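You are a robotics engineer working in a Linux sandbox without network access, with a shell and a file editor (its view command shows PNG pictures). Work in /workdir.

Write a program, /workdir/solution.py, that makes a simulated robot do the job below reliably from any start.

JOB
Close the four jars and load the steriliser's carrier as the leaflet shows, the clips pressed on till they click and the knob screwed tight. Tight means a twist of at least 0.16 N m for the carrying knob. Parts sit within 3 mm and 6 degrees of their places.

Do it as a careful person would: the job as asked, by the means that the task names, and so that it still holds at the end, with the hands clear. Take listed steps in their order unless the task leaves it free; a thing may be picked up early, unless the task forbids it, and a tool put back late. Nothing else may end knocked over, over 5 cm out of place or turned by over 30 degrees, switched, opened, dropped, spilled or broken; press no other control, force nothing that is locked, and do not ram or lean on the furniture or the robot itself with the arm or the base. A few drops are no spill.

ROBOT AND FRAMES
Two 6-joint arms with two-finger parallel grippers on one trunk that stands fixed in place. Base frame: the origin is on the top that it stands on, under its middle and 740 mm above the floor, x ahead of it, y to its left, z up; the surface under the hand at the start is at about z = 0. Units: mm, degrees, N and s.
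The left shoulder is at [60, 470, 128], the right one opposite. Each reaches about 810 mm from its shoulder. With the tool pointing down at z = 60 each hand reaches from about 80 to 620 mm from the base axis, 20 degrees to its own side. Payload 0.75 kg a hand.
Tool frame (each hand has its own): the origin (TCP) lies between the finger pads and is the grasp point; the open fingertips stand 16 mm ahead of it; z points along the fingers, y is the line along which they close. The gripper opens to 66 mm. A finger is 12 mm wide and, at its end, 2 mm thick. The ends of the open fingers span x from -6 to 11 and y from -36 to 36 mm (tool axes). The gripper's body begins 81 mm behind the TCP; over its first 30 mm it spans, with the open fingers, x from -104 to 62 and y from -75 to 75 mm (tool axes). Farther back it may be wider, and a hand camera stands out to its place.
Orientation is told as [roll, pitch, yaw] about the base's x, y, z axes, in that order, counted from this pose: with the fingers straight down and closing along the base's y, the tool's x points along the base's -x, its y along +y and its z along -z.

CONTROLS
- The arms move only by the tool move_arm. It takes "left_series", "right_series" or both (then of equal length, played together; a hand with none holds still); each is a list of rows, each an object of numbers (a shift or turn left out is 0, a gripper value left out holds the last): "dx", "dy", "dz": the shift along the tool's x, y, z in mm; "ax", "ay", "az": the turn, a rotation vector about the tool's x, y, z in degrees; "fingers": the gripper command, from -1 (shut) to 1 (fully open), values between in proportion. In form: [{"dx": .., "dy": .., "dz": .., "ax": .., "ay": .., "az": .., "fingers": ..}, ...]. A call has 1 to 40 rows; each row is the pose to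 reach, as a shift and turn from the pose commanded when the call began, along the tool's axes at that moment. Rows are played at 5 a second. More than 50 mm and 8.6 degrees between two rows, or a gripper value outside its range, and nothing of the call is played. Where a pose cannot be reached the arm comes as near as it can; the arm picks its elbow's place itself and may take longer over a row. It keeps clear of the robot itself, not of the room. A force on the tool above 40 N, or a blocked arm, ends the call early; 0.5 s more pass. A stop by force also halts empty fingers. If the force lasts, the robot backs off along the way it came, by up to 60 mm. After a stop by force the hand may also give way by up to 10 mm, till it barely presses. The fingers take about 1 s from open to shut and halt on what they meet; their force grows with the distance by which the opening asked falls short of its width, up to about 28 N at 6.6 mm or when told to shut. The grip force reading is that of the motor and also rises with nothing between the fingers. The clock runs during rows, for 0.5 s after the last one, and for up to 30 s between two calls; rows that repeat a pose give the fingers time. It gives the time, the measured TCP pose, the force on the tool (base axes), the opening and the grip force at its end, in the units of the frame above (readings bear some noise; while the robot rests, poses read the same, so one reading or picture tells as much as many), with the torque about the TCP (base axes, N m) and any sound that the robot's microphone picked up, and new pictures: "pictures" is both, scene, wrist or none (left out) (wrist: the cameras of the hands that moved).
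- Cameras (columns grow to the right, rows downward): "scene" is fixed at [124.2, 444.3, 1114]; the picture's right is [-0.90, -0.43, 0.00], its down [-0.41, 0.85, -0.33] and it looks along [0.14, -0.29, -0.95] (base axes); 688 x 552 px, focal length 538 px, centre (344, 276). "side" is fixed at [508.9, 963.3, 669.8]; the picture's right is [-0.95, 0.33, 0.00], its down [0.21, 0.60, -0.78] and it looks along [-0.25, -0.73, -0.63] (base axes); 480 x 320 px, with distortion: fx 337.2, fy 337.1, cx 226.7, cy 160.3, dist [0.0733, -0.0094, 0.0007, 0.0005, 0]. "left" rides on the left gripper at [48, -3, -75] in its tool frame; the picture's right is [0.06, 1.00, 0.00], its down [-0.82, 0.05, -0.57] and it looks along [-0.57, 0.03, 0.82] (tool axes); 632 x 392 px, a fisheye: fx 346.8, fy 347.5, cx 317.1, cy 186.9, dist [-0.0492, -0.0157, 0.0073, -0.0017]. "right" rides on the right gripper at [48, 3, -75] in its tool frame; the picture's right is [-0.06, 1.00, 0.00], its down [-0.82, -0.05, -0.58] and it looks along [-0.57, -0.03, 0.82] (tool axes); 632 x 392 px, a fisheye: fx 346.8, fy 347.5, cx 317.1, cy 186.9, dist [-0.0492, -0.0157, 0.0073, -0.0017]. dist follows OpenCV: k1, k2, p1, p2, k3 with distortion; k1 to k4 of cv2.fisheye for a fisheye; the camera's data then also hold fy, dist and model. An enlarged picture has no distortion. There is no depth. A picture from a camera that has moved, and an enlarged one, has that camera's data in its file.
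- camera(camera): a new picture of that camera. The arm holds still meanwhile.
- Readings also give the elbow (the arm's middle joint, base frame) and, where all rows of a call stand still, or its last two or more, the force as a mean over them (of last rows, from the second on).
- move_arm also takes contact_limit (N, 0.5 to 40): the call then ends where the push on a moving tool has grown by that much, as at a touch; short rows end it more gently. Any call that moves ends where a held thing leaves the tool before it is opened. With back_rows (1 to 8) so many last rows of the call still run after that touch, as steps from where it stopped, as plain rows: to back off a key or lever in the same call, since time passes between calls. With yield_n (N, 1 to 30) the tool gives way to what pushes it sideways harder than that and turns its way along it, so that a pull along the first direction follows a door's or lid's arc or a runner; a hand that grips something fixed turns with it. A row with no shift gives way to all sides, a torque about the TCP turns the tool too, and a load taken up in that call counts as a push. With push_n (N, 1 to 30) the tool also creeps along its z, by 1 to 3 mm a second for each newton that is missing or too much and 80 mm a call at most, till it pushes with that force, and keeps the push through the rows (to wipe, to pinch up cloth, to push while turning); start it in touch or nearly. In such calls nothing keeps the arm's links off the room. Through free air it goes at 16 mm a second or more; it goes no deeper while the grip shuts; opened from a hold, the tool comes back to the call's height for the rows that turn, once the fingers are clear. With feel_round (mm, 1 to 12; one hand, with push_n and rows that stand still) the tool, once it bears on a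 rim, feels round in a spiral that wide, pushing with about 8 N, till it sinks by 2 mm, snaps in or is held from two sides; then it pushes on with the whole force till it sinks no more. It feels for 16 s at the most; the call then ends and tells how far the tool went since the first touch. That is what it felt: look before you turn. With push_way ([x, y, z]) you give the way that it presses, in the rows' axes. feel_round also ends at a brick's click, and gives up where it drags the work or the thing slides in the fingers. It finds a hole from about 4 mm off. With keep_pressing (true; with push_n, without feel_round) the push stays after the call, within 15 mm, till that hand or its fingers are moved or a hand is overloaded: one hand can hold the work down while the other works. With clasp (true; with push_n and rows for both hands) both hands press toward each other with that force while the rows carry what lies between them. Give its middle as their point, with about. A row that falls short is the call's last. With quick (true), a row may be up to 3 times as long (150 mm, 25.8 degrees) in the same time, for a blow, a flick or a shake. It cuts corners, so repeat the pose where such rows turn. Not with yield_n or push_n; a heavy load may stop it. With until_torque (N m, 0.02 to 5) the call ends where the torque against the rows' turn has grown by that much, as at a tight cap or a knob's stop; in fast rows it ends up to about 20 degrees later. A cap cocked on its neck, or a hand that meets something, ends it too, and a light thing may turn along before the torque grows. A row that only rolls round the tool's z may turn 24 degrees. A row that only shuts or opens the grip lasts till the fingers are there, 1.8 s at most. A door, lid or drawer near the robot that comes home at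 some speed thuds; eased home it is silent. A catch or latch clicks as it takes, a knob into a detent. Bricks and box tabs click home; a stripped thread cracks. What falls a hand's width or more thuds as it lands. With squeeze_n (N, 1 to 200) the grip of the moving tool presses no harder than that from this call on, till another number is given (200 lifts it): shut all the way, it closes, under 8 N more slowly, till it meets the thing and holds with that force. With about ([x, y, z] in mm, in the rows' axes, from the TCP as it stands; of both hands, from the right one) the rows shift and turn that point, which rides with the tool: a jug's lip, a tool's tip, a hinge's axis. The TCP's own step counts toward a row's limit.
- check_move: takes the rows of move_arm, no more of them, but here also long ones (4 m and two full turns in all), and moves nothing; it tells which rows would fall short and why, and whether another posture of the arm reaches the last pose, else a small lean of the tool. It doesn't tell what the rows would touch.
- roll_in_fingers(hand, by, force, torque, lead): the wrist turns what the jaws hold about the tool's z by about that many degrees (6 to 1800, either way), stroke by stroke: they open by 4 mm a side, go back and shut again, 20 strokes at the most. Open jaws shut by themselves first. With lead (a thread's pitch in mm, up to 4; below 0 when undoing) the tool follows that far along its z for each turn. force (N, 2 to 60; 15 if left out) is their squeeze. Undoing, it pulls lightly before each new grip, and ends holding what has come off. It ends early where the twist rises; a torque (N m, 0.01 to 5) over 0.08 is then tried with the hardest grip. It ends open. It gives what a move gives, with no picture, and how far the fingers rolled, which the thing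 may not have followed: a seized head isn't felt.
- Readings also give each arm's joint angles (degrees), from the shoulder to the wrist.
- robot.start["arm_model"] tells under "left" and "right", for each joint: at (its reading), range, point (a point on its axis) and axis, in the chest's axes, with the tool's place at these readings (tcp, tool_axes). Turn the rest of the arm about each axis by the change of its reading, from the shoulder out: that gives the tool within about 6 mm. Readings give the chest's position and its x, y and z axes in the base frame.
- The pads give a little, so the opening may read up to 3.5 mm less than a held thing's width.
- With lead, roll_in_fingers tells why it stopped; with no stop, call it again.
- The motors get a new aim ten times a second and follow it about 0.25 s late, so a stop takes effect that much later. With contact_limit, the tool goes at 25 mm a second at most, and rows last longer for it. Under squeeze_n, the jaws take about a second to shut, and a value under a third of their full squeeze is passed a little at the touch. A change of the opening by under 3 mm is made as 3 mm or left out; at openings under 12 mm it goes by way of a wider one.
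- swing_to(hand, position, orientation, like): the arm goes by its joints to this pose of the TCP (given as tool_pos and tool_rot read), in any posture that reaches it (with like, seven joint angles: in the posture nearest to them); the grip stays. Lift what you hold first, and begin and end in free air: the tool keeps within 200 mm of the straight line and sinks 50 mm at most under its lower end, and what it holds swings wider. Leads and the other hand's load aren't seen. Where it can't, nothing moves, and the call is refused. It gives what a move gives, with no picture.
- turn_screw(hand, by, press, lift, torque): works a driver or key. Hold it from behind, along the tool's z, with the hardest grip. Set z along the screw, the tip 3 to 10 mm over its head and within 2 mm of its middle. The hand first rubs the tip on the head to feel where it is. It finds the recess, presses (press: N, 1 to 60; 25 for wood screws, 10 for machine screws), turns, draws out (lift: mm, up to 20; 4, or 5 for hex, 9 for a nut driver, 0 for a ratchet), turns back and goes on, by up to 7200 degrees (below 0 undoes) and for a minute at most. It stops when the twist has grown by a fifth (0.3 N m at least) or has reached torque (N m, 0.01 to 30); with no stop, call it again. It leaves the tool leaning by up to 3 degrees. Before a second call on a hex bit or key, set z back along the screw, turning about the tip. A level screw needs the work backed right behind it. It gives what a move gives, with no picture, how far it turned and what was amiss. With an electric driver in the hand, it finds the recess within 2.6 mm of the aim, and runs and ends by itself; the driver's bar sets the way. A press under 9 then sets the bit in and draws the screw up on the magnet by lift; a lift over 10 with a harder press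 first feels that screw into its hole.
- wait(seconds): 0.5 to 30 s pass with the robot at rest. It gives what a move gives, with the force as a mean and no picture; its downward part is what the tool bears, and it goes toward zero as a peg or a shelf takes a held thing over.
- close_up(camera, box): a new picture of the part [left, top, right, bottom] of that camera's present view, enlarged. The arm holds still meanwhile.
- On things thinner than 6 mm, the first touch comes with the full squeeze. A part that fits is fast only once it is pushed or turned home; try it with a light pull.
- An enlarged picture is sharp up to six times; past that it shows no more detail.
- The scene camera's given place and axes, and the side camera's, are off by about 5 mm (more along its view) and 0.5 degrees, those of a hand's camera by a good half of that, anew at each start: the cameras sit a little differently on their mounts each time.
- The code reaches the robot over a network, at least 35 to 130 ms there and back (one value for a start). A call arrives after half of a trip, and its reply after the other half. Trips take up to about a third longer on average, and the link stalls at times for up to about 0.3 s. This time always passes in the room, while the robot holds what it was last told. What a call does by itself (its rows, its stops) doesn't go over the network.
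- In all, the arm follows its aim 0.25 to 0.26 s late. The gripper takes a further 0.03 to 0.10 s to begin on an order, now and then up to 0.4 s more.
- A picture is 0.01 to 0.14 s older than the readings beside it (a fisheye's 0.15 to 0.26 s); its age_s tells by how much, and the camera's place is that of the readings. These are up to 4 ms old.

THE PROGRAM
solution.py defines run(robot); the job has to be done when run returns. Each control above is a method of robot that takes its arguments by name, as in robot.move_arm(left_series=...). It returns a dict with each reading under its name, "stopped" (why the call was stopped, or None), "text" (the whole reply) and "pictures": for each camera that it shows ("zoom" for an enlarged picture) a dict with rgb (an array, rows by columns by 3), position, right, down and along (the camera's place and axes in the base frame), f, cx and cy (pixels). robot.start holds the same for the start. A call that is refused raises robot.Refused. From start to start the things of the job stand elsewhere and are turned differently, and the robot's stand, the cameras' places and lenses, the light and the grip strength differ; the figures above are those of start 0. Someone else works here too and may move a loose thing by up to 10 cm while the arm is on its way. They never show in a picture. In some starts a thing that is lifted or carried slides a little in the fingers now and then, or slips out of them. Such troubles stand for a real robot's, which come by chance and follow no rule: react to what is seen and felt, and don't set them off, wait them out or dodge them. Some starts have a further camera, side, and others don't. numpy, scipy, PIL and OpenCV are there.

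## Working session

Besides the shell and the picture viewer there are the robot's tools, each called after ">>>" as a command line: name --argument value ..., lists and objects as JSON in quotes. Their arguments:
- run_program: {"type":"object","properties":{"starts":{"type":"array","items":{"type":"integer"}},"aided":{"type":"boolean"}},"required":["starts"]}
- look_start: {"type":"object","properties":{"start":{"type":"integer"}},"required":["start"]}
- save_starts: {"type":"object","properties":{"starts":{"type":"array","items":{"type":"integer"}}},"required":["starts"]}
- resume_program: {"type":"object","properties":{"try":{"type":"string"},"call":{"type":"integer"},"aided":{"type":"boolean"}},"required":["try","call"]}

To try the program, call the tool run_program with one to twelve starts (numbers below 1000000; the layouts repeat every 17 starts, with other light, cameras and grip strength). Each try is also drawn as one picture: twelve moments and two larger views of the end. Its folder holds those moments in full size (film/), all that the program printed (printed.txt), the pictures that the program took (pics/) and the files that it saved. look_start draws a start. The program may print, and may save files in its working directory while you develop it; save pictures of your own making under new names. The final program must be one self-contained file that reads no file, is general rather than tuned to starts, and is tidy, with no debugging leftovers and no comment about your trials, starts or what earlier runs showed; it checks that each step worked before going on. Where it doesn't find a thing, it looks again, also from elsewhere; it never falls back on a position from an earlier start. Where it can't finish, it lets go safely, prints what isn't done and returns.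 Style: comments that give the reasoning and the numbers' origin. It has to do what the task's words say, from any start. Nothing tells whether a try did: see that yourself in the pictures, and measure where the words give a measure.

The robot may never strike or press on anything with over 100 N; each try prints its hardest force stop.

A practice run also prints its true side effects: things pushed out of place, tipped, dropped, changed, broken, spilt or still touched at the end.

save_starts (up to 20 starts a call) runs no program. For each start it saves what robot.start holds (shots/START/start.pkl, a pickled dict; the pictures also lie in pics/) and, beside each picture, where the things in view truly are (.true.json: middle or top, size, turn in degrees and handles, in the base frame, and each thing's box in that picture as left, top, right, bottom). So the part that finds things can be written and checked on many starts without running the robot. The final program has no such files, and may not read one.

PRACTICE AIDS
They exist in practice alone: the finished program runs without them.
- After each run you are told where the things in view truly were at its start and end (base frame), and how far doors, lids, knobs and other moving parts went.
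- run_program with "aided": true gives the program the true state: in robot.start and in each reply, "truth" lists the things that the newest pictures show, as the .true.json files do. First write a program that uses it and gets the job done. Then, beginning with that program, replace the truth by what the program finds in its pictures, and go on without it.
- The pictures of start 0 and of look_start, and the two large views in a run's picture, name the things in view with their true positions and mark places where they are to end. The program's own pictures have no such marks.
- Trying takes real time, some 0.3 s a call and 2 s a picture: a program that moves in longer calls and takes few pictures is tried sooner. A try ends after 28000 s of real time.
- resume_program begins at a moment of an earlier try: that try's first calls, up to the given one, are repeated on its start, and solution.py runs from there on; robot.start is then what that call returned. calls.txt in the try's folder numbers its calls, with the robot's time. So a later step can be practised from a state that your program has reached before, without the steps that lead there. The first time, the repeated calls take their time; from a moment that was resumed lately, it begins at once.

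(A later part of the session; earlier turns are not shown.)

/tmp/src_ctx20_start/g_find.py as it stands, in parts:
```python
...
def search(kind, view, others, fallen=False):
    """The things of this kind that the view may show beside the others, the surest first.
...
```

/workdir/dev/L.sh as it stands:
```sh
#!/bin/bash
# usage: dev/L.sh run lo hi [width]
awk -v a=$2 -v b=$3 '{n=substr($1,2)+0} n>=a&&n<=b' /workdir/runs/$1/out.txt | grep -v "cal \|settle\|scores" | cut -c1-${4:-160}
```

>>> run_program --starts '[318,319,320,321,322,323,324,325,326,327,328,329]' --aided true

```text
start 318: the program ran to its end; ended at 1851 s after 1115 calls; force stops 0; side effects: none; picture: runs/053_start318/film.png
truly, at the start (base frame, mm): jar carrier middle [343.0, 39.0, 74.0], turned -1.0 degrees; cherry jar middle [442.0, 546.0, 41.0], turned 7.0 degrees; rubber seal middle [280.0, -140.0, 18.0], turned -179.0 degrees; glass lid middle [543.0, -72.0, 9.0], turned -2.0 degrees; bean jar middle [462.0, 317.0, 41.0], turned -91.0 degrees; rubber seal middle [281.0, -224.0, 18.0], turned -179.0 degrees; glass lid middle [121.0, 300.0, 9.0], turned 149.0 degrees; mirabelle jar middle [536.0, 222.0, 41.0], turned -59.0 degrees; rubber seal middle [283.0, -308.0, 18.0], turned -179.0 degrees; glass lid middle [403.0, 220.0, 9.0], turned 28.0 degrees; damson jar middle [322.0, 330.0, 41.0], turned 22.0 degrees; rubber seal middle [284.0, -392.0, 18.0], turned -179.0 degrees; glass lid middle [268.0, 499.0, 9.0], turned -9.0 degrees; preserving thermometer middle [533.0, -165.0, 98.0], turned -88.0 degrees; spring clip middle [615.0, 8.0, 7.0], turned 164.0 degrees; spring clip middle [113.0, -121.0, 7.0], turned -75.0 degrees
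truly, at the end (base frame, mm): jar carrier middle [342.0, 39.0, 74.0], turned 0.0 degrees; cherry jar middle [296.0, 85.0, 53.0], turned -68.0 degrees; rubber seal middle [301.0, -4.0, 92.0], turned 43.0 degrees; glass lid middle [388.0, -9.0, 95.0], turned 87.0 degrees; bean jar middle [389.0, 84.0, 53.0], turned -169.0 degrees; rubber seal middle [383.0, -5.0, 92.0], turned 137.0 degrees; glass lid middle [390.0, 84.0, 95.0], turned -137.0 degrees; mirabelle jar middle [296.0, -7.0, 53.0], turned -139.0 degrees; rubber seal middle [394.0, 87.0, 92.0], turned 41.0 degrees; glass lid middle [296.0, -7.0, 95.0], turned -30.0 degrees; damson jar middle [388.0, -9.0, 53.0], turned 36.0 degrees; rubber seal middle [293.0, 89.0, 92.0], turned 133.0 degrees; glass lid middle [296.0, 85.0, 95.0], turned -83.0 degrees; preserving thermometer middle [344.0, 127.0, 104.0], turned 29.0 degrees; spring clip middle [296.0, 85.0, 99.0], turned 0.0 degrees; spring clip middle [296.0, -7.0, 99.0], turned -180.0 degrees
Trouble: the clip sits askew
The jars are closed and the carrier is loaded.

start 319: the program ran to its end; ended at 1914 s after 1216 calls; force stops 0; side effects: none; picture: runs/053_start319/film.png
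truly, at the start (base frame, mm): jar carrier middle [390.0, 50.0, 74.0], turned -90.0 degrees; cherry jar middle [442.0, 525.0, 41.0], turned -126.0 degrees; rubber seal middle [270.0, -117.0, 18.0], turned -177.0 degrees; glass lid middle [428.0, 320.0, 9.0], turned 131.0 degrees; bean jar middle [428.0, 222.0, 41.0], turned -35.0 degrees; rubber seal middle [274.0, -201.0, 18.0], turned -177.0 degrees; glass lid middle [202.0, 509.0, 9.0], turned -125.0 degrees; mirabelle jar middle [129.0, 240.0, 41.0], turned 91.0 degrees; rubber seal middle [278.0, -285.0, 18.0], turned -177.0 degrees; glass lid middle [301.0, 302.0, 9.0], turned 179.0 degrees; damson jar middle [426.0, 415.0, 41.0], turned -84.0 degrees; rubber seal middle [282.0, -369.0, 18.0], turned -177.0 degrees; glass lid middle [222.0, 197.0, 9.0], turned 167.0 degrees; preserving thermometer middle [396.0, -172.0, 98.0], turned -99.0 degrees; spring clip middle [650.0, -128.0, 7.0], turned -135.0 degrees; spring clip middle [600.0, 12.0, 7.0], turned -116.0 degrees
truly, at the end (base frame, mm): jar carrier middle [390.0, 50.0, 74.0], turned -90.0 degrees; cherry jar middle [436.0, 97.0, 53.0], turned -114.0 degrees; rubber seal middle [439.0, 100.0, 92.0], turned 44.0 degrees; glass lid middle [436.0, 97.0, 95.0], turned 147.0 degrees; bean jar middle [436.0, 4.0, 53.0], turned 159.0 degrees; rubber seal middle [346.0, 6.0, 92.0], turned 44.0 degrees; glass lid middle [437.0, 3.0, 95.0], turned 23.0 degrees; mirabelle jar middle [344.0, 97.0, 53.0], turned 103.0 degrees; rubber seal middle [441.0, 0.0, 92.0], turned -45.0 degrees; glass lid middle [343.0, 2.0, 95.0], turned 119.0 degrees; damson jar middle [343.0, 3.0, 53.0], turned 134.0 degrees; rubber seal middle [347.0, 94.0, 92.0], turned -45.0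 degrees; glass lid middle [343.0, 96.0, 95.0], turned -179.0 degrees; preserving thermometer middle [478.0, 50.0, 104.0], turned -144.0 degrees; spring clip middle [344.0, 97.0, 99.0], turned 90.0 degrees; spring clip middle [436.0, 97.0, 99.0], turned 89.0 degrees
Trouble: the damson jar is not where it was
Trouble: the clip sits askew
Trouble: the clip sits askew
The jars are closed and the carrier is loaded.

start 320: the program ran to its end; ended at 1795 s after 1089 calls; force stops 0; side effects: none; picture: runs/053_start320/film.png
truly, at the start (base frame, mm): jar carrier middle [327.0, -4.0, 74.0], turned -93.0 degrees; cherry jar middle [54.0, 149.0, 41.0], turned 1.0 degrees; rubber seal middle [240.0, -174.0, 18.0], turned -180.0 degrees; glass lid middle [433.0, 244.0, 9.0], turned -58.0 degrees; bean jar middle [344.0, 197.0, 41.0], turned -10.0 degrees; rubber seal middle [240.0, -258.0, 18.0], turned -180.0 degrees; glass lid middle [269.0, 406.0, 9.0], turned -175.0 degrees; mirabelle jar middle [467.0, 470.0, 41.0], turned -119.0 degrees; rubber seal middle [240.0, -342.0, 18.0], turned -180.0 degrees; glass lid middle [83.0, 331.0, 9.0], turned -11.0 degrees; damson jar middle [316.0, 320.0, 41.0], turned 19.0 degrees; rubber seal middle [240.0, -426.0, 18.0], turned -180.0 degrees; glass lid middle [255.0, 199.0, 9.0], turned -150.0 degrees; preserving thermometer middle [347.0, -280.0, 98.0], turned -86.0 degrees; spring clip middle [597.0, -32.0, 7.0], turned 8.0 degrees; spring clip middle [73.0, -163.0, 7.0], turned -157.0 degrees
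truly, at the end (base frame, mm): jar carrier middle [327.0, -4.0, 74.0], turned -93.0 degrees; cherry jar middle [375.0, 41.0, 53.0], turned -8.0 degrees; rubber seal middle [282.0, -45.0, 92.0], turned 42.0 degrees; glass lid middle [282.0, 44.0, 95.0], turned -90.0 degrees; bean jar middle [371.0, -53.0, 53.0], turned 141.0 degrees; rubber seal middle [375.0, -57.0, 92.0], turned -48.0 degrees; glass lid middle [278.0, -49.0, 95.0], turned -148.0 degrees; mirabelle jar middle [283.0, 44.0, 53.0], turned 179.0 degrees; rubber seal middle [286.0, 41.0, 92.0], turned -48.0 degrees; glass lid middle [371.0, -52.0, 95.0], turned -150.0 degrees; damson jar middle [278.0, -48.0, 53.0], turned -135.0 degrees; rubber seal middle [378.0, 44.0, 92.0], turned 41.0 degrees; glass lid middle [375.0, 41.0, 95.0], turned 162.0 degrees; preserving thermometer middle [415.0, -8.0, 104.0], turned -43.0 degrees; spring clip middle [371.0, -53.0, 99.0], turned -93.0 degrees; spring clip middle [283.0, 44.0, 99.0], turned 87.0 degrees
Trouble: the bean jar is not where it was
The jars are closed and the carrier is loaded.

start 321: the program ran to its end; ended at 1811 s after 1075 calls; force stops 0; side effects: none; picture: runs/053_start321/film.png
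truly, at the start (base frame, mm): jar carrier middle [420.0, -49.0, 74.0], turned -91.0 degrees; cherry jar middle [220.0, 66.0, 41.0], turned 126.0 degrees; rubber seal middle [202.0, -246.0, 18.0], turned -164.0 degrees; glass lid middle [313.0, 187.0, 9.0], turned -174.0 degrees; bean jar middle [223.0, -35.0, 41.0], turned 2.0 degrees; rubber seal middle [225.0, -327.0, 18.0], turned -164.0 degrees; glass lid middle [425.0, 517.0, 9.0], turned 27.0 degrees; mirabelle jar middle [216.0, 215.0, 41.0], turned 41.0 degrees; rubber seal middle [248.0, -408.0, 18.0], turned -164.0 degrees; glass lid middle [494.0, 225.0, 9.0], turned 12.0 degrees; damson jar middle [402.0, 307.0, 41.0], turned 91.0 degrees; rubber seal middle [271.0, -489.0, 18.0], turned -164.0 degrees; glass lid middle [244.0, 323.0, 9.0], turned -92.0 degrees; preserving thermometer middle [542.0, -304.0, 98.0], turned -96.0 degrees; spring clip middle [574.0, -104.0, 7.0], turned -111.0 degrees; spring clip middle [234.0, -112.0, 7.0], turned 175.0 degrees
truly, at the end (base frame, mm): jar carrier middle [420.0, -49.0, 74.0], turned -91.0 degrees; cherry jar middle [466.0, -3.0, 53.0], turned -114.0 degrees; rubber seal middle [470.0, -102.0, 92.0], turned -46.0 degrees; glass lid middle [466.0, -98.0, 95.0], turned -131.0 degrees; bean jar middle [466.0, -97.0, 53.0], turned 17.0 degrees; rubber seal middle [379.0, -6.0, 92.0], turned -46.0 degrees; glass lid middle [372.0, -95.0, 95.0], turned 133.0 degrees; mirabelle jar middle [374.0, -2.0, 53.0], turned 79.0 degrees; rubber seal middle [471.0, 0.0, 92.0], turned 45.0 degrees; glass lid middle [375.0, -2.0, 95.0], turned 12.0 degrees; damson jar middle [372.0, -95.0, 53.0], turned -151.0 degrees; rubber seal middle [376.0, -91.0, 92.0], turned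 44.0 degrees; glass lid middle [467.0, -4.0, 95.0], turned 43.0 degrees; preserving thermometer middle [508.0, -50.0, 104.0], turned -40.0 degrees; spring clip middle [466.0, -3.0, 99.0], turned 90.0 degrees; spring clip middle [374.0, -2.0, 99.0], turned 89.0 degrees
Trouble: the clip is not where it was
The jars are closed and the carrier is loaded.

start 322: the program ran to its end; ended at 1998 s after 1203 calls; force stops 0; side effects: none; picture: runs/053_start322/film.png
truly, at the start (base frame, mm): jar carrier middle [372.0, 24.0, 74.0], turned -74.0 degrees; cherry jar middle [461.0, 507.0, 41.0], turned -172.0 degrees; rubber seal middle [236.0, -193.0, 18.0], turned -178.0 degrees; glass lid middle [142.0, 43.0, 9.0], turned 118.0 degrees; bean jar middle [447.0, 224.0, 41.0], turned 40.0 degrees; rubber seal middle [238.0, -277.0, 18.0], turned -178.0 degrees; glass lid middle [299.0, 252.0, 9.0], turned 12.0 degrees; mirabelle jar middle [152.0, 335.0, 41.0], turned 40.0 degrees; rubber seal middle [240.0, -361.0, 18.0], turned -178.0 degrees; glass lid middle [127.0, 201.0, 9.0], turned -19.0 degrees; damson jar middle [454.0, 400.0, 41.0], turned 60.0 degrees; rubber seal middle [242.0, -445.0, 18.0], turned -178.0 degrees; glass lid middle [342.0, 365.0, 9.0], turned -32.0 degrees; preserving thermometer middle [576.0, -114.0, 98.0], turned -130.0 degrees; spring clip middle [23.0, -301.0, 7.0], turned -40.0 degrees; spring clip middle [551.0, -239.0, 7.0], turned 67.0 degrees
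truly, at the end (base frame, mm): jar carrier middle [370.0, 23.0, 74.0], turned -73.0 degrees; cherry jar middle [400.0, 83.0, 53.0], turned 92.0 degrees; rubber seal middle [342.0, -31.0, 92.0], turned 62.0 degrees; glass lid middle [339.0, -35.0, 95.0], turned 103.0 degrees; bean jar middle [428.0, -8.0, 53.0], turned -180.0 degrees; rubber seal middle [432.0, -11.0, 92.0], turned -27.0 degrees; glass lid middle [401.0, 83.0, 95.0], turned 105.0 degrees; mirabelle jar middle [313.0, 55.0, 53.0], turned 32.0 degrees; rubber seal middle [317.0, 52.0, 92.0], turned -27.0 degrees; glass lid middle [428.0, -9.0, 95.0], turned 111.0 degrees; damson jar middle [339.0, -36.0, 53.0], turned 137.0 degrees; rubber seal middle [403.0, 87.0, 92.0], turned 62.0 degrees; glass lid middle [313.0, 54.0, 95.0], turned -74.0 degrees; preserving thermometer middle [454.0, 50.0, 104.0], turned -129.0 degrees; spring clip middle [313.0, 55.0, 99.0], turned 107.0 degrees; spring clip middle [339.0, -36.0, 99.0], turned 109.0 degrees
Trouble: the lid is not where it was
Trouble: the lid does not lie flat
The jars are closed and the carrier is loaded.

start 323: the program ran to its end; ended at 1970 s after 1213 calls; force stops 0; side effects: none; picture: runs/053_start323/film.png
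truly, at the start (base frame, mm): jar carrier middle [374.0, 45.0, 74.0], turned -92.0 degrees; cherry jar middle [193.0, 301.0, 41.0], turned -99.0 degrees; rubber seal middle [223.0, -137.0, 18.0], turned 178.0 degrees; glass lid middle [552.0, 182.0, 9.0], turned 3.0 degrees; bean jar middle [488.0, 333.0, 41.0], turned 152.0 degrees; rubber seal middle [220.0, -221.0, 18.0], turned 178.0 degrees; glass lid middle [178.0, 41.0, 9.0], turned 155.0 degrees; mirabelle jar middle [474.0, 588.0, 41.0], turned 169.0 degrees; rubber seal middle [217.0, -305.0, 18.0], turned 178.0 degrees; glass lid middle [425.0, 451.0, 9.0], turned 24.0 degrees; damson jar middle [554.0, 74.0, 41.0], turned 128.0 degrees; rubber seal middle [214.0, -389.0, 18.0], turned 178.0 degrees; glass lid middle [209.0, 419.0, 9.0], turned 134.0 degrees; preserving thermometer middle [573.0, -157.0, 98.0], turned -92.0 degrees; spring clip middle [649.0, -237.0, 7.0], turned 86.0 degrees; spring clip middle [551.0, -19.0, 7.0], turned -44.0 degrees
truly, at the end (base frame, mm): jar carrier middle [374.0, 46.0, 74.0], turned -92.0 degrees; cherry jar middle [422.0, 91.0, 53.0], turned -43.0 degrees; rubber seal middle [425.0, 94.0, 92.0], turned 42.0 degrees; glass lid middle [326.0, 1.0, 95.0], turned -73.0 degrees; bean jar middle [419.0, -2.0, 53.0], turned -32.0 degrees; rubber seal middle [331.0, 90.0, 92.0], turned -47.0 degrees; glass lid middle [328.0, 94.0, 95.0], turned -177.0 degrees; mirabelle jar middle [328.0, 94.0, 53.0], turned 103.0 degrees; rubber seal middle [423.0, -7.0, 92.0], turned -47.0 degrees; glass lid middle [421.0, 91.0, 95.0], turned 24.0 degrees; damson jar middle [326.0, 1.0, 53.0], turned 163.0 degrees; rubber seal middle [331.0, 4.0, 92.0], turned 44.0 degrees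; glass lid middle [418.0, -3.0, 95.0], turned -107.0 degrees; preserving thermometer middle [462.0, 42.0, 104.0], turned -96.0 degrees; spring clip middle [422.0, 91.0, 99.0], turned -92.0 degrees; spring clip middle [328.0, 94.0, 99.0], turned -92.0 degrees
Trouble: the left hand has met something
The jars are closed and the carrier is loaded.

start 324: the program ran to its end; ended at 1622 s after 1035 calls; force stops 0; side effects: none; picture: runs/053_start324/film.png
truly, at the start (base frame, mm): jar carrier middle [189.0, 20.0, 74.0], turned 168.0 degrees; cherry jar middle [491.0, 249.0, 41.0], turned 135.0 degrees; rubber seal middle [246.0, -193.0, 18.0], turned 180.0 degrees; glass lid middle [432.0, 152.0, 9.0], turned 85.0 degrees; bean jar middle [441.0, 21.0, 41.0], turned -140.0 degrees; rubber seal middle [245.0, -277.0, 18.0], turned 180.0 degrees; glass lid middle [45.0, 261.0, 9.0], turned -31.0 degrees; mirabelle jar middle [262.0, 522.0, 41.0], turned -23.0 degrees; rubber seal middle [245.0, -361.0, 18.0], turned 180.0 degrees; glass lid middle [184.0, 273.0, 9.0], turned 97.0 degrees; damson jar middle [480.0, 412.0, 41.0], turned 40.0 degrees; rubber seal middle [245.0, -445.0, 18.0], turned 180.0 degrees; glass lid middle [347.0, 313.0, 9.0], turned -41.0 degrees; preserving thermometer middle [568.0, -118.0, 98.0], turned -87.0 degrees; spring clip middle [77.0, -177.0, 7.0], turned -4.0 degrees; spring clip middle [453.0, -485.0, 7.0], turned 175.0 degrees
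truly, at the end (base frame, mm): jar carrier middle [189.0, 20.0, 74.0], turned 168.0 degrees; cherry jar middle [224.0, -36.0, 53.0], turned 84.0 degrees; rubber seal middle [227.0, -40.0, 92.0], turned -57.0 degrees; glass lid middle [133.0, -15.0, 95.0], turned 27.0 degrees; bean jar middle [133.0, -15.0, 53.0], turned -104.0 degrees; rubber seal middle [156.0, 71.0, 92.0], turned -56.0 degrees; glass lid middle [153.0, 74.0, 95.0], turned -12.0 degrees; mirabelle jar middle [244.0, 56.0, 53.0], turned -154.0 degrees; rubber seal middle [240.0, 54.0, 92.0], turned -148.0 degrees; glass lid middle [224.0, -36.0, 95.0], turned 85.0 degrees; damson jar middle [153.0, 75.0, 53.0], turned -32.0 degrees; rubber seal middle [128.0, -18.0, 92.0], turned -147.0 degrees; glass lid middle [245.0, 56.0, 95.0], turned -113.0 degrees; preserving thermometer middle [170.0, -66.0, 104.0], turned 74.0 degrees; spring clip middle [224.0, -36.0, 99.0], turned -12.0 degrees; spring clip middle [153.0, 75.0, 99.0], turned 167.0 degrees
The jars are closed and the carrier is loaded.

start 325: the program ran to its end; ended at 1724 s after 1020 calls; force stops 0; side effects: none; picture: runs/053_start325/film.png
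truly, at the start (base frame, mm): jar carrier middle [395.0, -51.0, 74.0], turned -89.0 degrees; cherry jar middle [403.0, 212.0, 41.0], turned -27.0 degrees; rubber seal middle [283.0, -239.0, 18.0], turned -180.0 degrees; glass lid middle [330.0, 115.0, 9.0], turned 75.0 degrees; bean jar middle [203.0, -9.0, 41.0], turned 116.0 degrees; rubber seal middle [284.0, -323.0, 18.0], turned -180.0 degrees; glass lid middle [172.0, 246.0, 9.0], turned -145.0 degrees; mirabelle jar middle [400.0, 389.0, 41.0], turned -34.0 degrees; rubber seal middle [284.0, -407.0, 18.0], turned -180.0 degrees; glass lid middle [527.0, 275.0, 9.0], turned -50.0 degrees; damson jar middle [267.0, 240.0, 41.0], turned 66.0 degrees; rubber seal middle [285.0, -491.0, 18.0], turned -180.0 degrees; glass lid middle [208.0, 424.0, 9.0], turned 13.0 degrees; preserving thermometer middle [509.0, -226.0, 98.0], turned -105.0 degrees; spring clip middle [581.0, -42.0, 7.0], turned -123.0 degrees; spring clip middle [387.0, -320.0, 7.0], turned 153.0 degrees
truly, at the end (base frame, mm): jar carrier middle [395.0, -51.0, 74.0], turned -89.0 degrees; cherry jar middle [440.0, -4.0, 53.0], turned -175.0 degrees; rubber seal middle [353.0, -95.0, 92.0], turned 47.0 degrees; glass lid middle [444.0, -96.0, 95.0], turned 77.0 degrees; bean jar middle [444.0, -96.0, 53.0], turned 154.0 degrees; rubber seal middle [448.0, -100.0, 92.0], turned -43.0 degrees; glass lid middle [440.0, -4.0, 95.0], turned 95.0 degrees; mirabelle jar middle [347.0, -5.0, 53.0], turned -33.0 degrees; rubber seal middle [350.0, -9.0, 92.0], turned -44.0 degrees; glass lid middle [346.0, -5.0, 95.0], turned -124.0 degrees; damson jar middle [350.0, -99.0, 53.0], turned -83.0 degrees; rubber seal middle [443.0, -1.0, 92.0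], turned 48.0 degrees; glass lid middle [350.0, -100.0, 95.0], turned 178.0 degrees; preserving thermometer middle [484.0, -49.0, 104.0], turned -120.0 degrees; spring clip middle [444.0, -96.0, 99.0], turned -89.0 degrees; spring clip middle [347.0, -5.0, 99.0], turned 92.0 degrees
The jars are closed and the carrier is loaded.

start 326: the program ran to its end; ended at 1792 s after 1129 calls; force stops 0; side effects: none; picture: runs/053_start326/film.png
truly, at the start (base frame, mm): jar carrier middle [347.0, 91.0, 74.0], turned -88.0 degrees; cherry jar middle [232.0, 567.0, 41.0], turned 160.0 degrees; rubber seal middle [232.0, -103.0, 18.0], turned 170.0 degrees; glass lid middle [458.0, 374.0, 9.0], turned -13.0 degrees; bean jar middle [138.0, 280.0, 41.0], turned 84.0 degrees; rubber seal middle [218.0, -186.0, 18.0], turned 170.0 degrees; glass lid middle [432.0, 288.0, 9.0], turned -95.0 degrees; mirabelle jar middle [365.0, 589.0, 41.0], turned 24.0 degrees; rubber seal middle [203.0, -269.0, 18.0], turned 170.0 degrees; glass lid middle [309.0, 258.0, 9.0], turned 96.0 degrees; damson jar middle [409.0, 491.0, 41.0], turned 161.0 degrees; rubber seal middle [189.0, -352.0, 18.0], turned 170.0 degrees; glass lid middle [239.0, 391.0, 9.0], turned -2.0 degrees; preserving thermometer middle [491.0, -96.0, 98.0], turned -92.0 degrees; spring clip middle [192.0, 0.0, 7.0], turned -108.0 degrees; spring clip middle [618.0, 1.0, 7.0], turned -87.0 degrees
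truly, at the end (base frame, mm): jar carrier middle [347.0, 91.0, 74.0], turned -88.0 degrees; cherry jar middle [393.0, 139.0, 53.0], turned 30.0 degrees; rubber seal middle [397.0, 143.0, 92.0], turned 46.0 degrees; glass lid middle [298.0, 135.0, 95.0], turned -55.0 degrees; bean jar middle [395.0, 47.0, 53.0], turned 96.0 degrees; rubber seal middle [306.0, 47.0, 92.0], turned 48.0 degrees; glass lid middle [303.0, 44.0, 95.0], turned -151.0 degrees; mirabelle jar middle [299.0, 135.0, 53.0], turned -51.0 degrees; rubber seal middle [399.0, 44.0, 92.0], turned -43.0 degrees; glass lid middle [393.0, 139.0, 95.0], turned 129.0 degrees; damson jar middle [302.0, 43.0, 53.0], turned 58.0 degrees; rubber seal middle [303.0, 131.0, 92.0], turned -44.0 degrees; glass lid middle [395.0, 47.0, 95.0], turned -29.0 degrees; preserving thermometer middle [435.0, 95.0, 104.0], turned 0.0 degrees; spring clip middle [395.0, 47.0, 99.0], turned 93.0 degrees; spring clip middle [393.0, 139.0, 99.0], turned -88.0 degrees
Trouble: the lid is not where it was
The jars are closed and the carrier is loaded.

start 327: the program ran to its end; ended at 1930 s after 1144 calls; force stops 1, the hardest at 40 N; side effects: none; picture: runs/053_start327/film.png
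truly, at the start (base frame, mm): jar carrier middle [372.0, 97.0, 74.0], turned -96.0 degrees; cherry jar middle [141.0, 320.0, 41.0], turned -96.0 degrees; rubber seal middle [301.0, -118.0, 18.0], turned -179.0 degrees; glass lid middle [186.0, 31.0, 9.0], turned -58.0 degrees; bean jar middle [453.0, 310.0, 41.0], turned -170.0 degrees; rubber seal middle [302.0, -202.0, 18.0], turned -179.0 degrees; glass lid middle [326.0, 317.0, 9.0], turned -81.0 degrees; mirabelle jar middle [471.0, 407.0, 41.0], turned 145.0 degrees; rubber seal middle [303.0, -286.0, 18.0], turned -179.0 degrees; glass lid middle [222.0, 476.0, 9.0], turned -133.0 degrees; damson jar middle [642.0, -10.0, 41.0], turned -17.0 degrees; rubber seal middle [304.0, -370.0, 18.0], turned -179.0 degrees; glass lid middle [350.0, 433.0, 9.0], turned -136.0 degrees; preserving thermometer middle [610.0, -116.0, 98.0], turned -108.0 degrees; spring clip middle [203.0, -296.0, 7.0], turned 111.0 degrees; spring clip middle [493.0, -152.0, 7.0], turned 17.0 degrees
truly, at the end (base frame, mm): jar carrier middle [372.0, 97.0, 74.0], turned -96.0 degrees; cherry jar middle [423.0, 139.0, 53.0], turned -28.0 degrees; rubber seal middle [427.0, 141.0, 92.0], turned 38.0 degrees; glass lid middle [331.0, 149.0, 95.0], turned -33.0 degrees; bean jar middle [413.0, 45.0, 53.0], turned 129.0 degrees; rubber seal middle [334.0, 144.0, 92.0], turned -52.0 degrees; glass lid middle [424.0, 139.0, 95.0], turned -54.0 degrees; mirabelle jar middle [331.0, 148.0, 53.0], turned 107.0 degrees; rubber seal middle [416.0, 42.0, 92.0], turned -53.0 degrees; glass lid middle [414.0, 45.0, 95.0], turned -105.0 degrees; damson jar middle [320.0, 57.0, 53.0], turned -179.0 degrees; rubber seal middle [324.0, 61.0, 92.0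], turned 39.0 degrees; glass lid middle [319.0, 57.0, 95.0], turned 115.0 degrees; preserving thermometer middle [460.0, 88.0, 104.0], turned -127.0 degrees; spring clip middle [423.0, 139.0, 99.0], turned -96.0 degrees; spring clip middle [413.0, 45.0, 99.0], turned -96.0 degrees
The jars are closed and the carrier is loaded.

start 328: the program ran to its end; ended at 1924 s after 1236 calls; force stops 0; side effects: none; picture: runs/053_start328/film.png
truly, at the start (base frame, mm): jar carrier middle [368.0, 65.0, 74.0], turned -84.0 degrees; cherry jar middle [150.0, 674.0, 25.0], turned 165.0 degrees; rubber seal middle [280.0, -137.0, 18.0], turned 179.0 degrees; glass lid middle [620.0, 37.0, 9.0], turned 156.0 degrees; bean jar middle [351.0, 425.0, 41.0], turned -17.0 degrees; rubber seal middle [279.0, -221.0, 18.0], turned 179.0 degrees; glass lid middle [319.0, 269.0, 9.0], turned 84.0 degrees; mirabelle jar middle [422.0, 273.0, 41.0], turned -107.0 degrees; rubber seal middle [278.0, -305.0, 18.0], turned 179.0 degrees; glass lid middle [462.0, 365.0, 9.0], turned 61.0 degrees; damson jar middle [222.0, 353.0, 41.0], turned -132.0 degrees; rubber seal middle [276.0, -389.0, 18.0], turned 179.0 degrees; glass lid middle [461.0, 597.0, 9.0], turned -166.0 degrees; preserving thermometer middle [548.0, -176.0, 98.0], turned -104.0 degrees; spring clip middle [605.0, -65.0, 7.0], turned 58.0 degrees; spring clip middle [412.0, -146.0, 7.0], turned -123.0 degrees
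truly, at the end (base frame, mm): jar carrier middle [368.0, 65.0, 74.0], turned -84.0 degrees; cherry jar middle [409.0, 116.0, 53.0], turned 33.0 degrees; rubber seal middle [413.0, 120.0, 92.0], turned 50.0 degrees; glass lid middle [418.0, 22.0, 95.0], turned 72.0 degrees; bean jar middle [418.0, 22.0, 53.0], turned -37.0 degrees; rubber seal middle [328.0, 18.0, 92.0], turned 51.0 degrees; glass lid middle [316.0, 105.0, 95.0], turned 57.0 degrees; mirabelle jar middle [316.0, 106.0, 53.0], turned -143.0 degrees; rubber seal middle [422.0, 20.0, 92.0], turned -40.0 degrees; glass lid middle [408.0, 116.0, 95.0], turned 81.0 degrees; damson jar middle [325.0, 13.0, 53.0], turned 159.0 degrees; rubber seal middle [320.0, 103.0, 92.0], turned -40.0 degrees; glass lid middle [325.0, 13.0, 95.0], turned 95.0 degrees; preserving thermometer middle [455.0, 74.0, 104.0], turned 6.0 degrees; spring clip middle [316.0, 106.0, 99.0], turned 95.0 degrees; spring clip middle [325.0, 13.0, 99.0], turned 96.0 degrees
The jars are closed and the carrier is loaded.

start 329: the program ran to its end; ended at 1647 s after 1053 calls; force stops 0; side effects: none; picture: runs/053_start329/film.png
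truly, at the start (base frame, mm): jar carrier middle [345.0, 53.0, 74.0], turned -91.0 degrees; cherry jar middle [299.0, 354.0, 41.0], turned -152.0 degrees; rubber seal middle [213.0, -152.0, 18.0], turned 179.0 degrees; glass lid middle [371.0, 255.0, 9.0], turned -108.0 degrees; bean jar middle [549.0, 51.0, 41.0], turned -37.0 degrees; rubber seal middle [211.0, -236.0, 18.0], turned 179.0 degrees; glass lid middle [57.0, 232.0, 9.0], turned 67.0 degrees; mirabelle jar middle [440.0, 542.0, 41.0], turned 118.0 degrees; rubber seal middle [209.0, -320.0, 18.0], turned 179.0 degrees; glass lid middle [397.0, 444.0, 9.0], turned 46.0 degrees; damson jar middle [174.0, 166.0, 41.0], turned 165.0 degrees; rubber seal middle [207.0, -404.0, 18.0], turned 179.0 degrees; glass lid middle [303.0, 503.0, 9.0], turned -166.0 degrees; preserving thermometer middle [591.0, -75.0, 98.0], turned -104.0 degrees; spring clip middle [165.0, -36.0, 7.0], turned 128.0 degrees; spring clip middle [378.0, -176.0, 7.0], turned 5.0 degrees
truly, at the end (base frame, mm): jar carrier middle [343.0, 53.0, 74.0], turned -90.0 degrees; cherry jar middle [390.0, 99.0, 53.0], turned -121.0 degrees; rubber seal middle [394.0, 102.0, 92.0], turned 44.0 degrees; glass lid middle [390.0, 98.0, 95.0], turned -79.0 degrees; bean jar middle [391.0, 7.0, 53.0], turned -46.0 degrees; rubber seal middle [300.0, 98.0, 92.0], turned -44.0 degrees; glass lid middle [296.0, 101.0, 95.0], turned 113.0 degrees; mirabelle jar middle [296.0, 101.0, 53.0], turned 59.0 degrees; rubber seal middle [394.0, 3.0, 92.0], turned -45.0 degrees; glass lid middle [297.0, 5.0, 95.0], turned -44.0 degrees; damson jar middle [297.0, 5.0, 53.0], turned 120.0 degrees; rubber seal middle [300.0, 9.0, 92.0], turned 44.0 degrees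; glass lid middle [391.0, 6.0, 95.0], turned 29.0 degrees; preserving thermometer middle [432.0, 53.0, 104.0], turned -79.0 degrees; spring clip middle [390.0, 99.0, 99.0], turned -90.0 degrees; spring clip middle [297.0, 5.0, 99.0], turned 90.0 degrees
The jars are closed and the carrier is loaded.
```

```bash
cd /workdir && for r in runs/053_*; do echo "== $r"; grep -A2 -E "LET GO (seal|lid)|SQUARED|PRESSED" $r/out.txt | grep -E "LET GO (seal|lid)|SQUARED|PRESSED|truth" | python3 -c "
import sys,re
out=[]
for l in sys.stdin:
    m=re.match(r'\[(\d+)\] (LET GO \w+|SQUARED|PRESSED) \[([^\]]*)\] (\S+) (\S+)',l)
    if m: out.append('%s %s z%.1f y%.0f l%.1f'%(m[1],m[2].replace('LET GO ','')[:4],float(m[3].split()[2]),float(m[4]),float(m[5])))
    else:
        m=re.search(r'truth \w+ (\w+) \[[^\]]*\] \S+ (\S+) \[([^\]]*)\]',l)
        if m and out: out[-1]+=' (%s %s %s)'%(m[1][0],m[2],m[3].replace('.0','').replace(', ','-'))
print('; '.join(o for o in out if not re.search(r'l[01]\.\d \([sl] [01] ',o) or 'PRES' in o and not '(s 0 90-94)' in o))
"; done
```

```text
== runs/053_start318
262 seal z2.2 y-0 l4.0 (s 4 89-98); 275 SQUA z2.6 y-1 l4.0 (s 4 89-98); 306 seal z1.1 y2 l1.4 (s 2 89-95); 336 seal z2.0 y-2 l3.0 (s 3 89-98); 347 SQUA z2.2 y-1 l3.5 (s 3 89-98); 416 seal z2.2 y-0 l4.0 (s 4 89-98); 427 SQUA z2.4 y-3 l3.2 (s 3 89-97)
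== runs/053_start319
283 seal z1.7 y-1 l1.3 (s 2 90-96); 355 seal z1.3 y-0 l1.2 (s 2 89-96); 465 PRES z1.3 y-1 l0.8 (l 1 86-105) (s 1 90-95); 507 PRES z1.3 y1 l0.6 (l 1 87-104) (s 1 90-94); 584 lid z1.8 y-0 l1.6 (l 2 86-106); 602 PRES z1.5 y-0 l1.2 (l 1 86-105) (s 1 90-95)
== runs/053_start320
383 seal z1.9 y0 l2.0 (s 2 91-97); 422 lid z2.8 y1 l1.4 (l 2 88-106); 436 PRES z1.6 y2 l0.9 (l 1 87-105) (s 1 90-95); 524 PRES z1.1 y0 l0.6 (l 1 86-104) (s 1 90-94)
== runs/053_start321
495 PRES z0.7 y-1 l1.0 (l 1 86-105) (s 1 90-95); 590 PRES z0.9 y-0 l1.3 (l 2 86-105) (s 2 90-95)
== runs/053_start322
318 seal z1.2 y-1 l2.4 (s 3 90-97); 330 SQUA z2.1 y0 l3.1 (s 3 89-98); 360 seal z1.3 y-0 l1.7 (s 2 90-96); 450 lid z1.9 y0 l1.7 (l 2 87-106); 614 lid z1.7 y1 l1.6 (l 2 87-106); 626 PRES z1.6 y1 l1.4 (l 1 86-105) (s 1 90-95)
== runs/053_start323
406 seal z1.9 y0 l2.1 (s 3 89-97); 563 PRES z1.1 y-0 l0.7 (l 1 86-104) (s 1 90-95)
== runs/053_start324
359 seal z1.4 y-0 l1.5 (s 2 89-96)
== runs/053_start325
293 seal z1.7 y0 l1.9 (s 2 90-96); 328 seal z2.0 y0 l3.5 (s 3 89-97); 341 SQUA z2.2 y0 l3.6 (s 3 89-97); 411 seal z1.6 y2 l1.3 (s 2 90-96); 461 PRES z1.0 y-1 l0.7 (l 1 87-104) (s 1 90-95); 544 lid z2.2 y0 l2.3 (l 2 86-106); 558 PRES z2.1 y0 l1.6 (l 2 86-105) (s 2 90-96)
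== runs/053_start326
336 seal z1.5 y0 l2.4 (s 2 89-97); 347 SQUA z1.6 y0 l2.4 (s 2 90-97); 593 lid z2.0 y-1 l1.7 (l 2 86-106)
== runs/053_start327
369 seal z1.5 y-0 l2.0 (s 2 89-96); 401 seal z2.3 y0 l3.7 (s 4 89-98); 415 SQUA z2.7 y-2 l3.3 (s 3 89-98); 641 lid z2.3 y-1 l2.8 (l 3 86-107); 657 PRES z2.0 y-1 l2.2 (l 2 87-106) (s 2 89-96)
== runs/053_start328
291 seal z1.7 y0 l2.0 (s 2 90-95); 321 seal z1.7 y-0 l3.3 (s 3 89-98); 334 SQUA z2.2 y-0 l3.7 (s 3 89-98); 403 seal z1.6 y-0 l1.3 (s 2 90-95); 664 PRES z1.6 y-1 l1.6 (l 2 86-105) (s 2 90-96)
== runs/053_start329
300 seal z1.7 y-0 l2.3 (s 2 90-96); 311 SQUA z2.1 y-0 l2.5 (s 2 90-96); 349 seal z1.9 y1 l3.8 (s 4 89-98); 360 SQUA z2.2 y1 l3.2 (s 3 89-98)
```

```bash
cd /workdir; ls pics | head -30; grep -B3 -A12 "TROUBLE" runs/053_start322/out.txt | cut -c1-220 | head -70
```

```text
--
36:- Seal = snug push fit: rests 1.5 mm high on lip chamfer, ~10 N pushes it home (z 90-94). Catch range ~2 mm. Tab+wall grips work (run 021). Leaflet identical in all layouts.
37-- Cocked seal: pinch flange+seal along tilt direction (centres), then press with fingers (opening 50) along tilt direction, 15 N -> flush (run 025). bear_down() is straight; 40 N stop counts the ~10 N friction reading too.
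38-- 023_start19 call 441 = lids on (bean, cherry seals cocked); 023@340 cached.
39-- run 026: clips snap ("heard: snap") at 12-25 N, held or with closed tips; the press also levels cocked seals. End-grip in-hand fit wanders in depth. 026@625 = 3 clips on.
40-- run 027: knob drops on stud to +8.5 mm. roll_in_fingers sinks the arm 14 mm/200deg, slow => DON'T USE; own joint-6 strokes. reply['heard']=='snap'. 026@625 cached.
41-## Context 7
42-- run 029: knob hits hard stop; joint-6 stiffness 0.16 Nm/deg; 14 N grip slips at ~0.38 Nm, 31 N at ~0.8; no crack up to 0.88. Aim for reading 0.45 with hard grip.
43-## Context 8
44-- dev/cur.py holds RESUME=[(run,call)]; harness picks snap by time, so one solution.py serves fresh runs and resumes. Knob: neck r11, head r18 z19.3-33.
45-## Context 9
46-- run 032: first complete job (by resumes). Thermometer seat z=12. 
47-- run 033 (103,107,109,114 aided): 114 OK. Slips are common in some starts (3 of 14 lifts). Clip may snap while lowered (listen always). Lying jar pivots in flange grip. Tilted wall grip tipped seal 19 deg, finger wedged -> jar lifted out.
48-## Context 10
[462] plan [('left', 0, 0, [413.0, 77.0])] 1.08
[466] measure lid moved [ 8.19  7.04 -0.44  0.11  0.08 -0.17] score 0.21 seen 0.98
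[468] measure lid moved [-18.88  -9.34  -2.91   0.01   0.25  -0.42] score 0.22 seen 0.94
[468] TROUBLE the lid is not where it was ['  File "solution.py", line 2189, in look_at', '           ~~~~~~~~~~~~^^^^^^^^^^^^^^^^^^^^^^^^^^^^^', '    raise Lost(thing)']
[468] look_around [307.98 247.08   0.  ] ['lid']
[471]   found lid ['[150.  39.   9.] 0.70/0.90', '[134. 197.   9.] 0.46/0.88', '[215. 232.   9.] 0.25/0.75', '[259. 236.  29.] 0.27/0.40']
[477] EXAMINE lid [215.02 231.89   8.5 ] {0} [] score 0.94 [215.74 230.7    1.49  -0.07   0.11  -1.63] 0.13126982234291648
[477]    truth glass lid [207.0, 236.0, 9.0] 11.0 0 [0.0, 17.0]
[477] plan [('left', 1, 10, [413.0, 77.0])] 1.13
[481] measure lid moved [-0.59  0.78 -1.08  0.14 -0.03 -0.  ] score 0.98 seen 1.00
[484]   settle [0.33 0.2  0.47]
[486] measure lid moved [ 0.36  0.18 -0.01  0.05  0.01 -0.  ] score 0.98 seen 1.00
[487]   in 8 [ 0.34 -0.68  0.98]
[488]   in 0 [-0.63  0.22 -0.31]
[489] gripped 55.8 27.6 skew [0. 0.]
[490]   lift [-0.1  -0.56 -0.65]
--
[654] PRESSED [-5.61 -1.63  0.29] 2.11511905010245 0.1114160011884817
[654]    truth glass lid [428.0, -6.0, 95.0] 111.0 0 [87.0, 104.0]
[654]    truth rubber seal [433.0, -11.0, 92.0] -28.0 0 [90.0, 94.0]
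[654] TROUBLE the lid does not lie flat ['  File "solution.py", line 2559, in mount', '    ~~~~~~~~~~~~~~^^^^^^^^^^^^^^^^^^^^^^^^', '    raise Trouble("the lid does not lie flat")']
[654] plan [('right', 4, 20, [440.0, -16.0])] 1.29
[662] measure lid moved [ 0.19 -0.79  0.46 -0.12 -0.1  -0.31] score 0.88 seen 1.00
[665]   settle [-0.76 -0.1   0.47]
[667] measure lid moved [-0.03 -0.03 -0.06 -0.06  0.02 -0.68] score 0.89 seen 1.00
[668]   in 8 [-2.09 -0.25 -1.6 ]
[669]   in 0 [0.24 0.02 0.41]
[670] gripped 55.8 28.2 skew [0. 0.]
[671]   lift [ 0.22  0.11 -0.61]
[673]   scores 0.88 0.88 
[673] in hand lid [-0.47  0.05  0.18 -0.06 -0.06  0.72] score 0.88 seen 0.84 open 55.8 slide [ 0.8  -0.03 -0.29 -0.07  0.26  0.72]
[676] measure seal moved [-2.42  3.76  0.42  0.83 -0.63 -0.97] score 0.69 seen 1.00
[679]   scores 0.88 0.89 
```

```bash
cd /workdir && dev/L.sh 053_start322 628 700 170 | grep -v "settle\|scores"; for r in 318 319; do grep -B14 "TROUBLE the clip sits" runs/053_start$r/out.txt | cut -c1-170 | grep -v "settle\|scores"; echo; done
```

```text
[633]   press [-0.09 -0.25  0.69] [12.1, -16.1, 3.5] None None
[634]   press [-0.04 -0.18  0.85] [5.6, -5.7, 5.4] None None
[635]   press [-0.18 -0.04  0.53] [9.3, -10.9, 13.1] None None
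[640] measure lid moved [-0.54  0.56 -0.81  1.06 -0.14  1.08] score 0.91 seen 1.00
[640] PRESSED [-5.65 -1.96  0.74] 1.7829591675312741 0.38053776778489923
[640]    truth glass lid [428.0, -6.0, 95.0] 111.0 0 [87.0, 104.0]
[640]    truth rubber seal [433.0, -11.0, 92.0] -28.0 0 [90.0, 94.0]
[647]   press [0.04 0.06 0.62] [13.4, -16.0, 2.2] None None
[648]   press [-0.02  0.22  0.57] [11.6, -13.9, 7.5] None None
[649]   press [-0.11  0.53  0.66] [-0.2, 2.0, 7.8] None None
[654] measure lid moved [ 0.32  0.05 -0.45  0.24  0.12  0.33] score 0.92 seen 1.00
[654] PRESSED [-5.61 -1.63  0.29] 2.11511905010245 0.1114160011884817
[654]    truth glass lid [428.0, -6.0, 95.0] 111.0 0 [87.0, 104.0]
[654]    truth rubber seal [433.0, -11.0, 92.0] -28.0 0 [90.0, 94.0]
[654] TROUBLE the lid does not lie flat ['  File "solution.py", line 2559, in mount', '    ~~~~~~~~~~~~~~^^^^^^^^^^^^^^^^^^^^^^^^', '    raise Trouble("the lid does not l
[654] plan [('right', 4, 20, [440.0, -16.0])] 1.29
[662] measure lid moved [ 0.19 -0.79  0.46 -0.12 -0.1  -0.31] score 0.88 seen 1.00
[667] measure lid moved [-0.03 -0.03 -0.06 -0.06  0.02 -0.68] score 0.89 seen 1.00
[668]   in 8 [-2.09 -0.25 -1.6 ]
[669]   in 0 [0.24 0.02 0.41]
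[670] gripped 55.8 28.2 skew [0. 0.]
[671]   lift [ 0.22  0.11 -0.61]
[673] in hand lid [-0.47  0.05  0.18 -0.06 -0.06  0.72] score 0.88 seen 0.84 open 55.8 slide [ 0.8  -0.03 -0.29 -0.07  0.26  0.72]
[676] measure seal moved [-2.42  3.76  0.42  0.83 -0.63 -0.97] score 0.69 seen 1.00
[679] in hand lid [-0.03 -0.01  0.04  0.   -0.05  0.01] score 0.88 seen 0.84 open 55.8 slide [ 0.79 -0.04 -0.25 -0.06  0.2   0.73]
[682]   down 4.2 [ 0.31 -0.36  4.49] [0.5, 0.7, 2.0] None None
[683]   down -1.5 [ 0.96 -0.32  0.49] [0.7, 1.3, 5.4] None None
[688] measure lid moved [ 0.03 -0.03  0.06 -0.13 -0.04 -0.27] score 0.90 seen 1.00
[688] LET GO lid [0.57 0.92 0.98] -0.4206188622084426 0.11173524009471153
[688]    truth glass lid [430.0, -7.0, 95.0] 109.0 0 [87.0, 104.0]
[693]   press [1.19 0.85 0.6 ] [3.5, 6.0, 11.0] None None
[694]   press [0.76 0.33 0.19] [0.0, 0.5, 15.0] None None
[695]   press [0.62 0.28 0.3 ] [4.1, 5.6, 25.2] None None
[700] measure lid moved [-1.   -1.39 -0.21 -0.04  0.1  -0.01] score 0.90 seen 1.00
[700] PRESSED [ 1.63 -0.43  0.76] -0.4293509351427076 0.006147166639278661
[700]    truth glass lid [429.0, -9.0, 95.0] 110.0 0 [87.0, 104.0]
[700]    truth rubber seal [433.0, -11.0, 92.0] -28.0 0 [90.0, 94.0]
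[700] PLACED lid [ 1.63 -0.43  0.76] -0.4293509351427076 0.006147166639278661 t 1122.0
[700]    truth glass lid [429.0, -9.0, 95.0] 110.0 0 [87.0, 104.0]
[700] plan [('right', 4, 45, [430.0, -440.0]), ('right', 11, 30, [438.0, -14.0])] 3.72
[631] in hand clip [-0.26 -0.01 -0.11 -0.02 -0.16  0.06] score 0.89 seen 0.24 open 27.3 slide [-1.21 -0.14 -0.39 -0.1   0.05  2.19]
[640]   down 17.1 [ 0.22 -0.11 15.92] [1.3, 1.0, 3.9] None None
[641]   down 7.8 [ 1.86 -0.61  7.14] [1.6, 1.1, 3.3] None None
[642]   down -1.5 [2.33 0.72 4.86] [1.8, 0.6, 9.0] None None
[647] measure clip moved [-2.15 -2.67 -0.92 -1.18  0.18 -5.64] score 0.77 seen 0.95
[647] LET GO clip [ 0.16 -0.28  2.08] -5.928698681458684 0.653028736032872
[647]    truth spring clip [296.0, -7.0, 100.0] 174.0 0 [83.0, 117.0]
[649] measure seal moved [ 0.54 -2.34  0.73  0.44 -0.25  0.75] score 0.78 seen 0.50
[649] CLIP [-1.29  1.19  2.08] -5.928698681458684 0.653028736032872
[649] TROUBLE the clip sits askew ['  File "solution.py", line 2561, in mount', '    ~~~~~~~~~~~~~~~^^^^^^^^^^^^^^^^^^^^^^^^', '    raise Trouble("the clip sits askew")']

[749]   lift [ 0.78 -0.39  0.07]
[751] in hand clip [-0.81  0.07  0.19 -0.21 -0.14  0.1 ] score 0.82 seen 0.41 open 12.9 slide [-0.53  0.03 -1.11 -0.21 -0.2   0.1 ]
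[755] measure seal moved [ 0.01  1.03  0.23  0.09 -0.14 -0.08] score 0.86 seen 0.68
[758] in hand clip [-0.05  0.03  0.18 -0.07 -0.29  0.01] score 0.86 seen 0.42 open 12.9 slide [-0.54  0.04 -0.95 -0.28 -0.49  0.11]
[763]   down 17.1 [ 0.36 -0.25 17.77] [1.8, 1.7, 4.0] None None
[764]   down 7.8 [-0.14 -0.12  7.02] [0.6, 2.7, 4.3] None None
[765]   down -1.5 [0.69 1.49 3.59] [6.4, 5.0, 12.0] None None
[770] measure clip moved [-0.81  2.07 -1.97  0.25  0.74  0.06] score 0.80 seen 1.00
[770] LET GO clip [-4.57 -0.15  1.03] -0.2782688079067839 1.3149217941512612
[770]    truth spring clip [436.0, 97.0, 99.0] 89.0 0 [82.0, 116.0]
[770] TROUBLE the clip sits askew ['  File "solution.py", line 2536, in fill', '    ~~~~~~~~~~^^^^^^^^^^^^^', '    raise Trouble(f"the {thing.kind.name} sits askew")']
--
[947] in hand clip [-0.16  0.28  0.2  -0.01  0.26 -0.61] score 0.83 seen 0.25 open 26.9 slide [-0.42  0.21 -0.71 -0.01  0.36 -0.61]
[952] measure seal moved [-1.95  2.03 -0.96 -0.05 -0.05 -0.29] score 0.71 seen 0.95
[955] in hand clip [-0.03 -0.04  0.02  0.01  0.65  0.04] score 0.82 seen 0.25 open 26.9 slide [-0.57  0.18 -0.77 -0.    1.01 -0.57]
[960]   down 17.1 [-0.31 -1.09 17.52] [0.5, -1.7, 3.5] None None
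[961]   down 7.8 [-0.55 -0.87  7.9 ] [0.5, -1.6, 4.0] None None
[962]   down -1.5 [ 0.74 -1.83  3.18] [-0.4, -0.8, 8.2] None None
[967] measure clip moved [-0.85  0.88 -0.09 -0.29  0.85 -3.02] score 0.71 seen 1.00
[967] LET GO clip [-1.09 -2.07  2.13] -3.4412712442367592 0.6916927241783126
[967]    truth spring clip [342.0, 97.0, 100.0] 87.0 0 [83.0, 117.0]
[969] measure seal moved [-1.22 -0.13 -0.41 -0.11  0.02  0.43] score 0.86 seen 0.51
[969] CLIP [0.15 0.56 2.13] -3.4412712442367592 0.6916927241783126
[969] TROUBLE the clip sits askew ['  File "solution.py", line 2561, in mount', '    ~~~~~~~~~~~~~~~^^^^^^^^^^^^^^^^^^^^^^^^', '    raise Trouble("the clip sits askew")']
```

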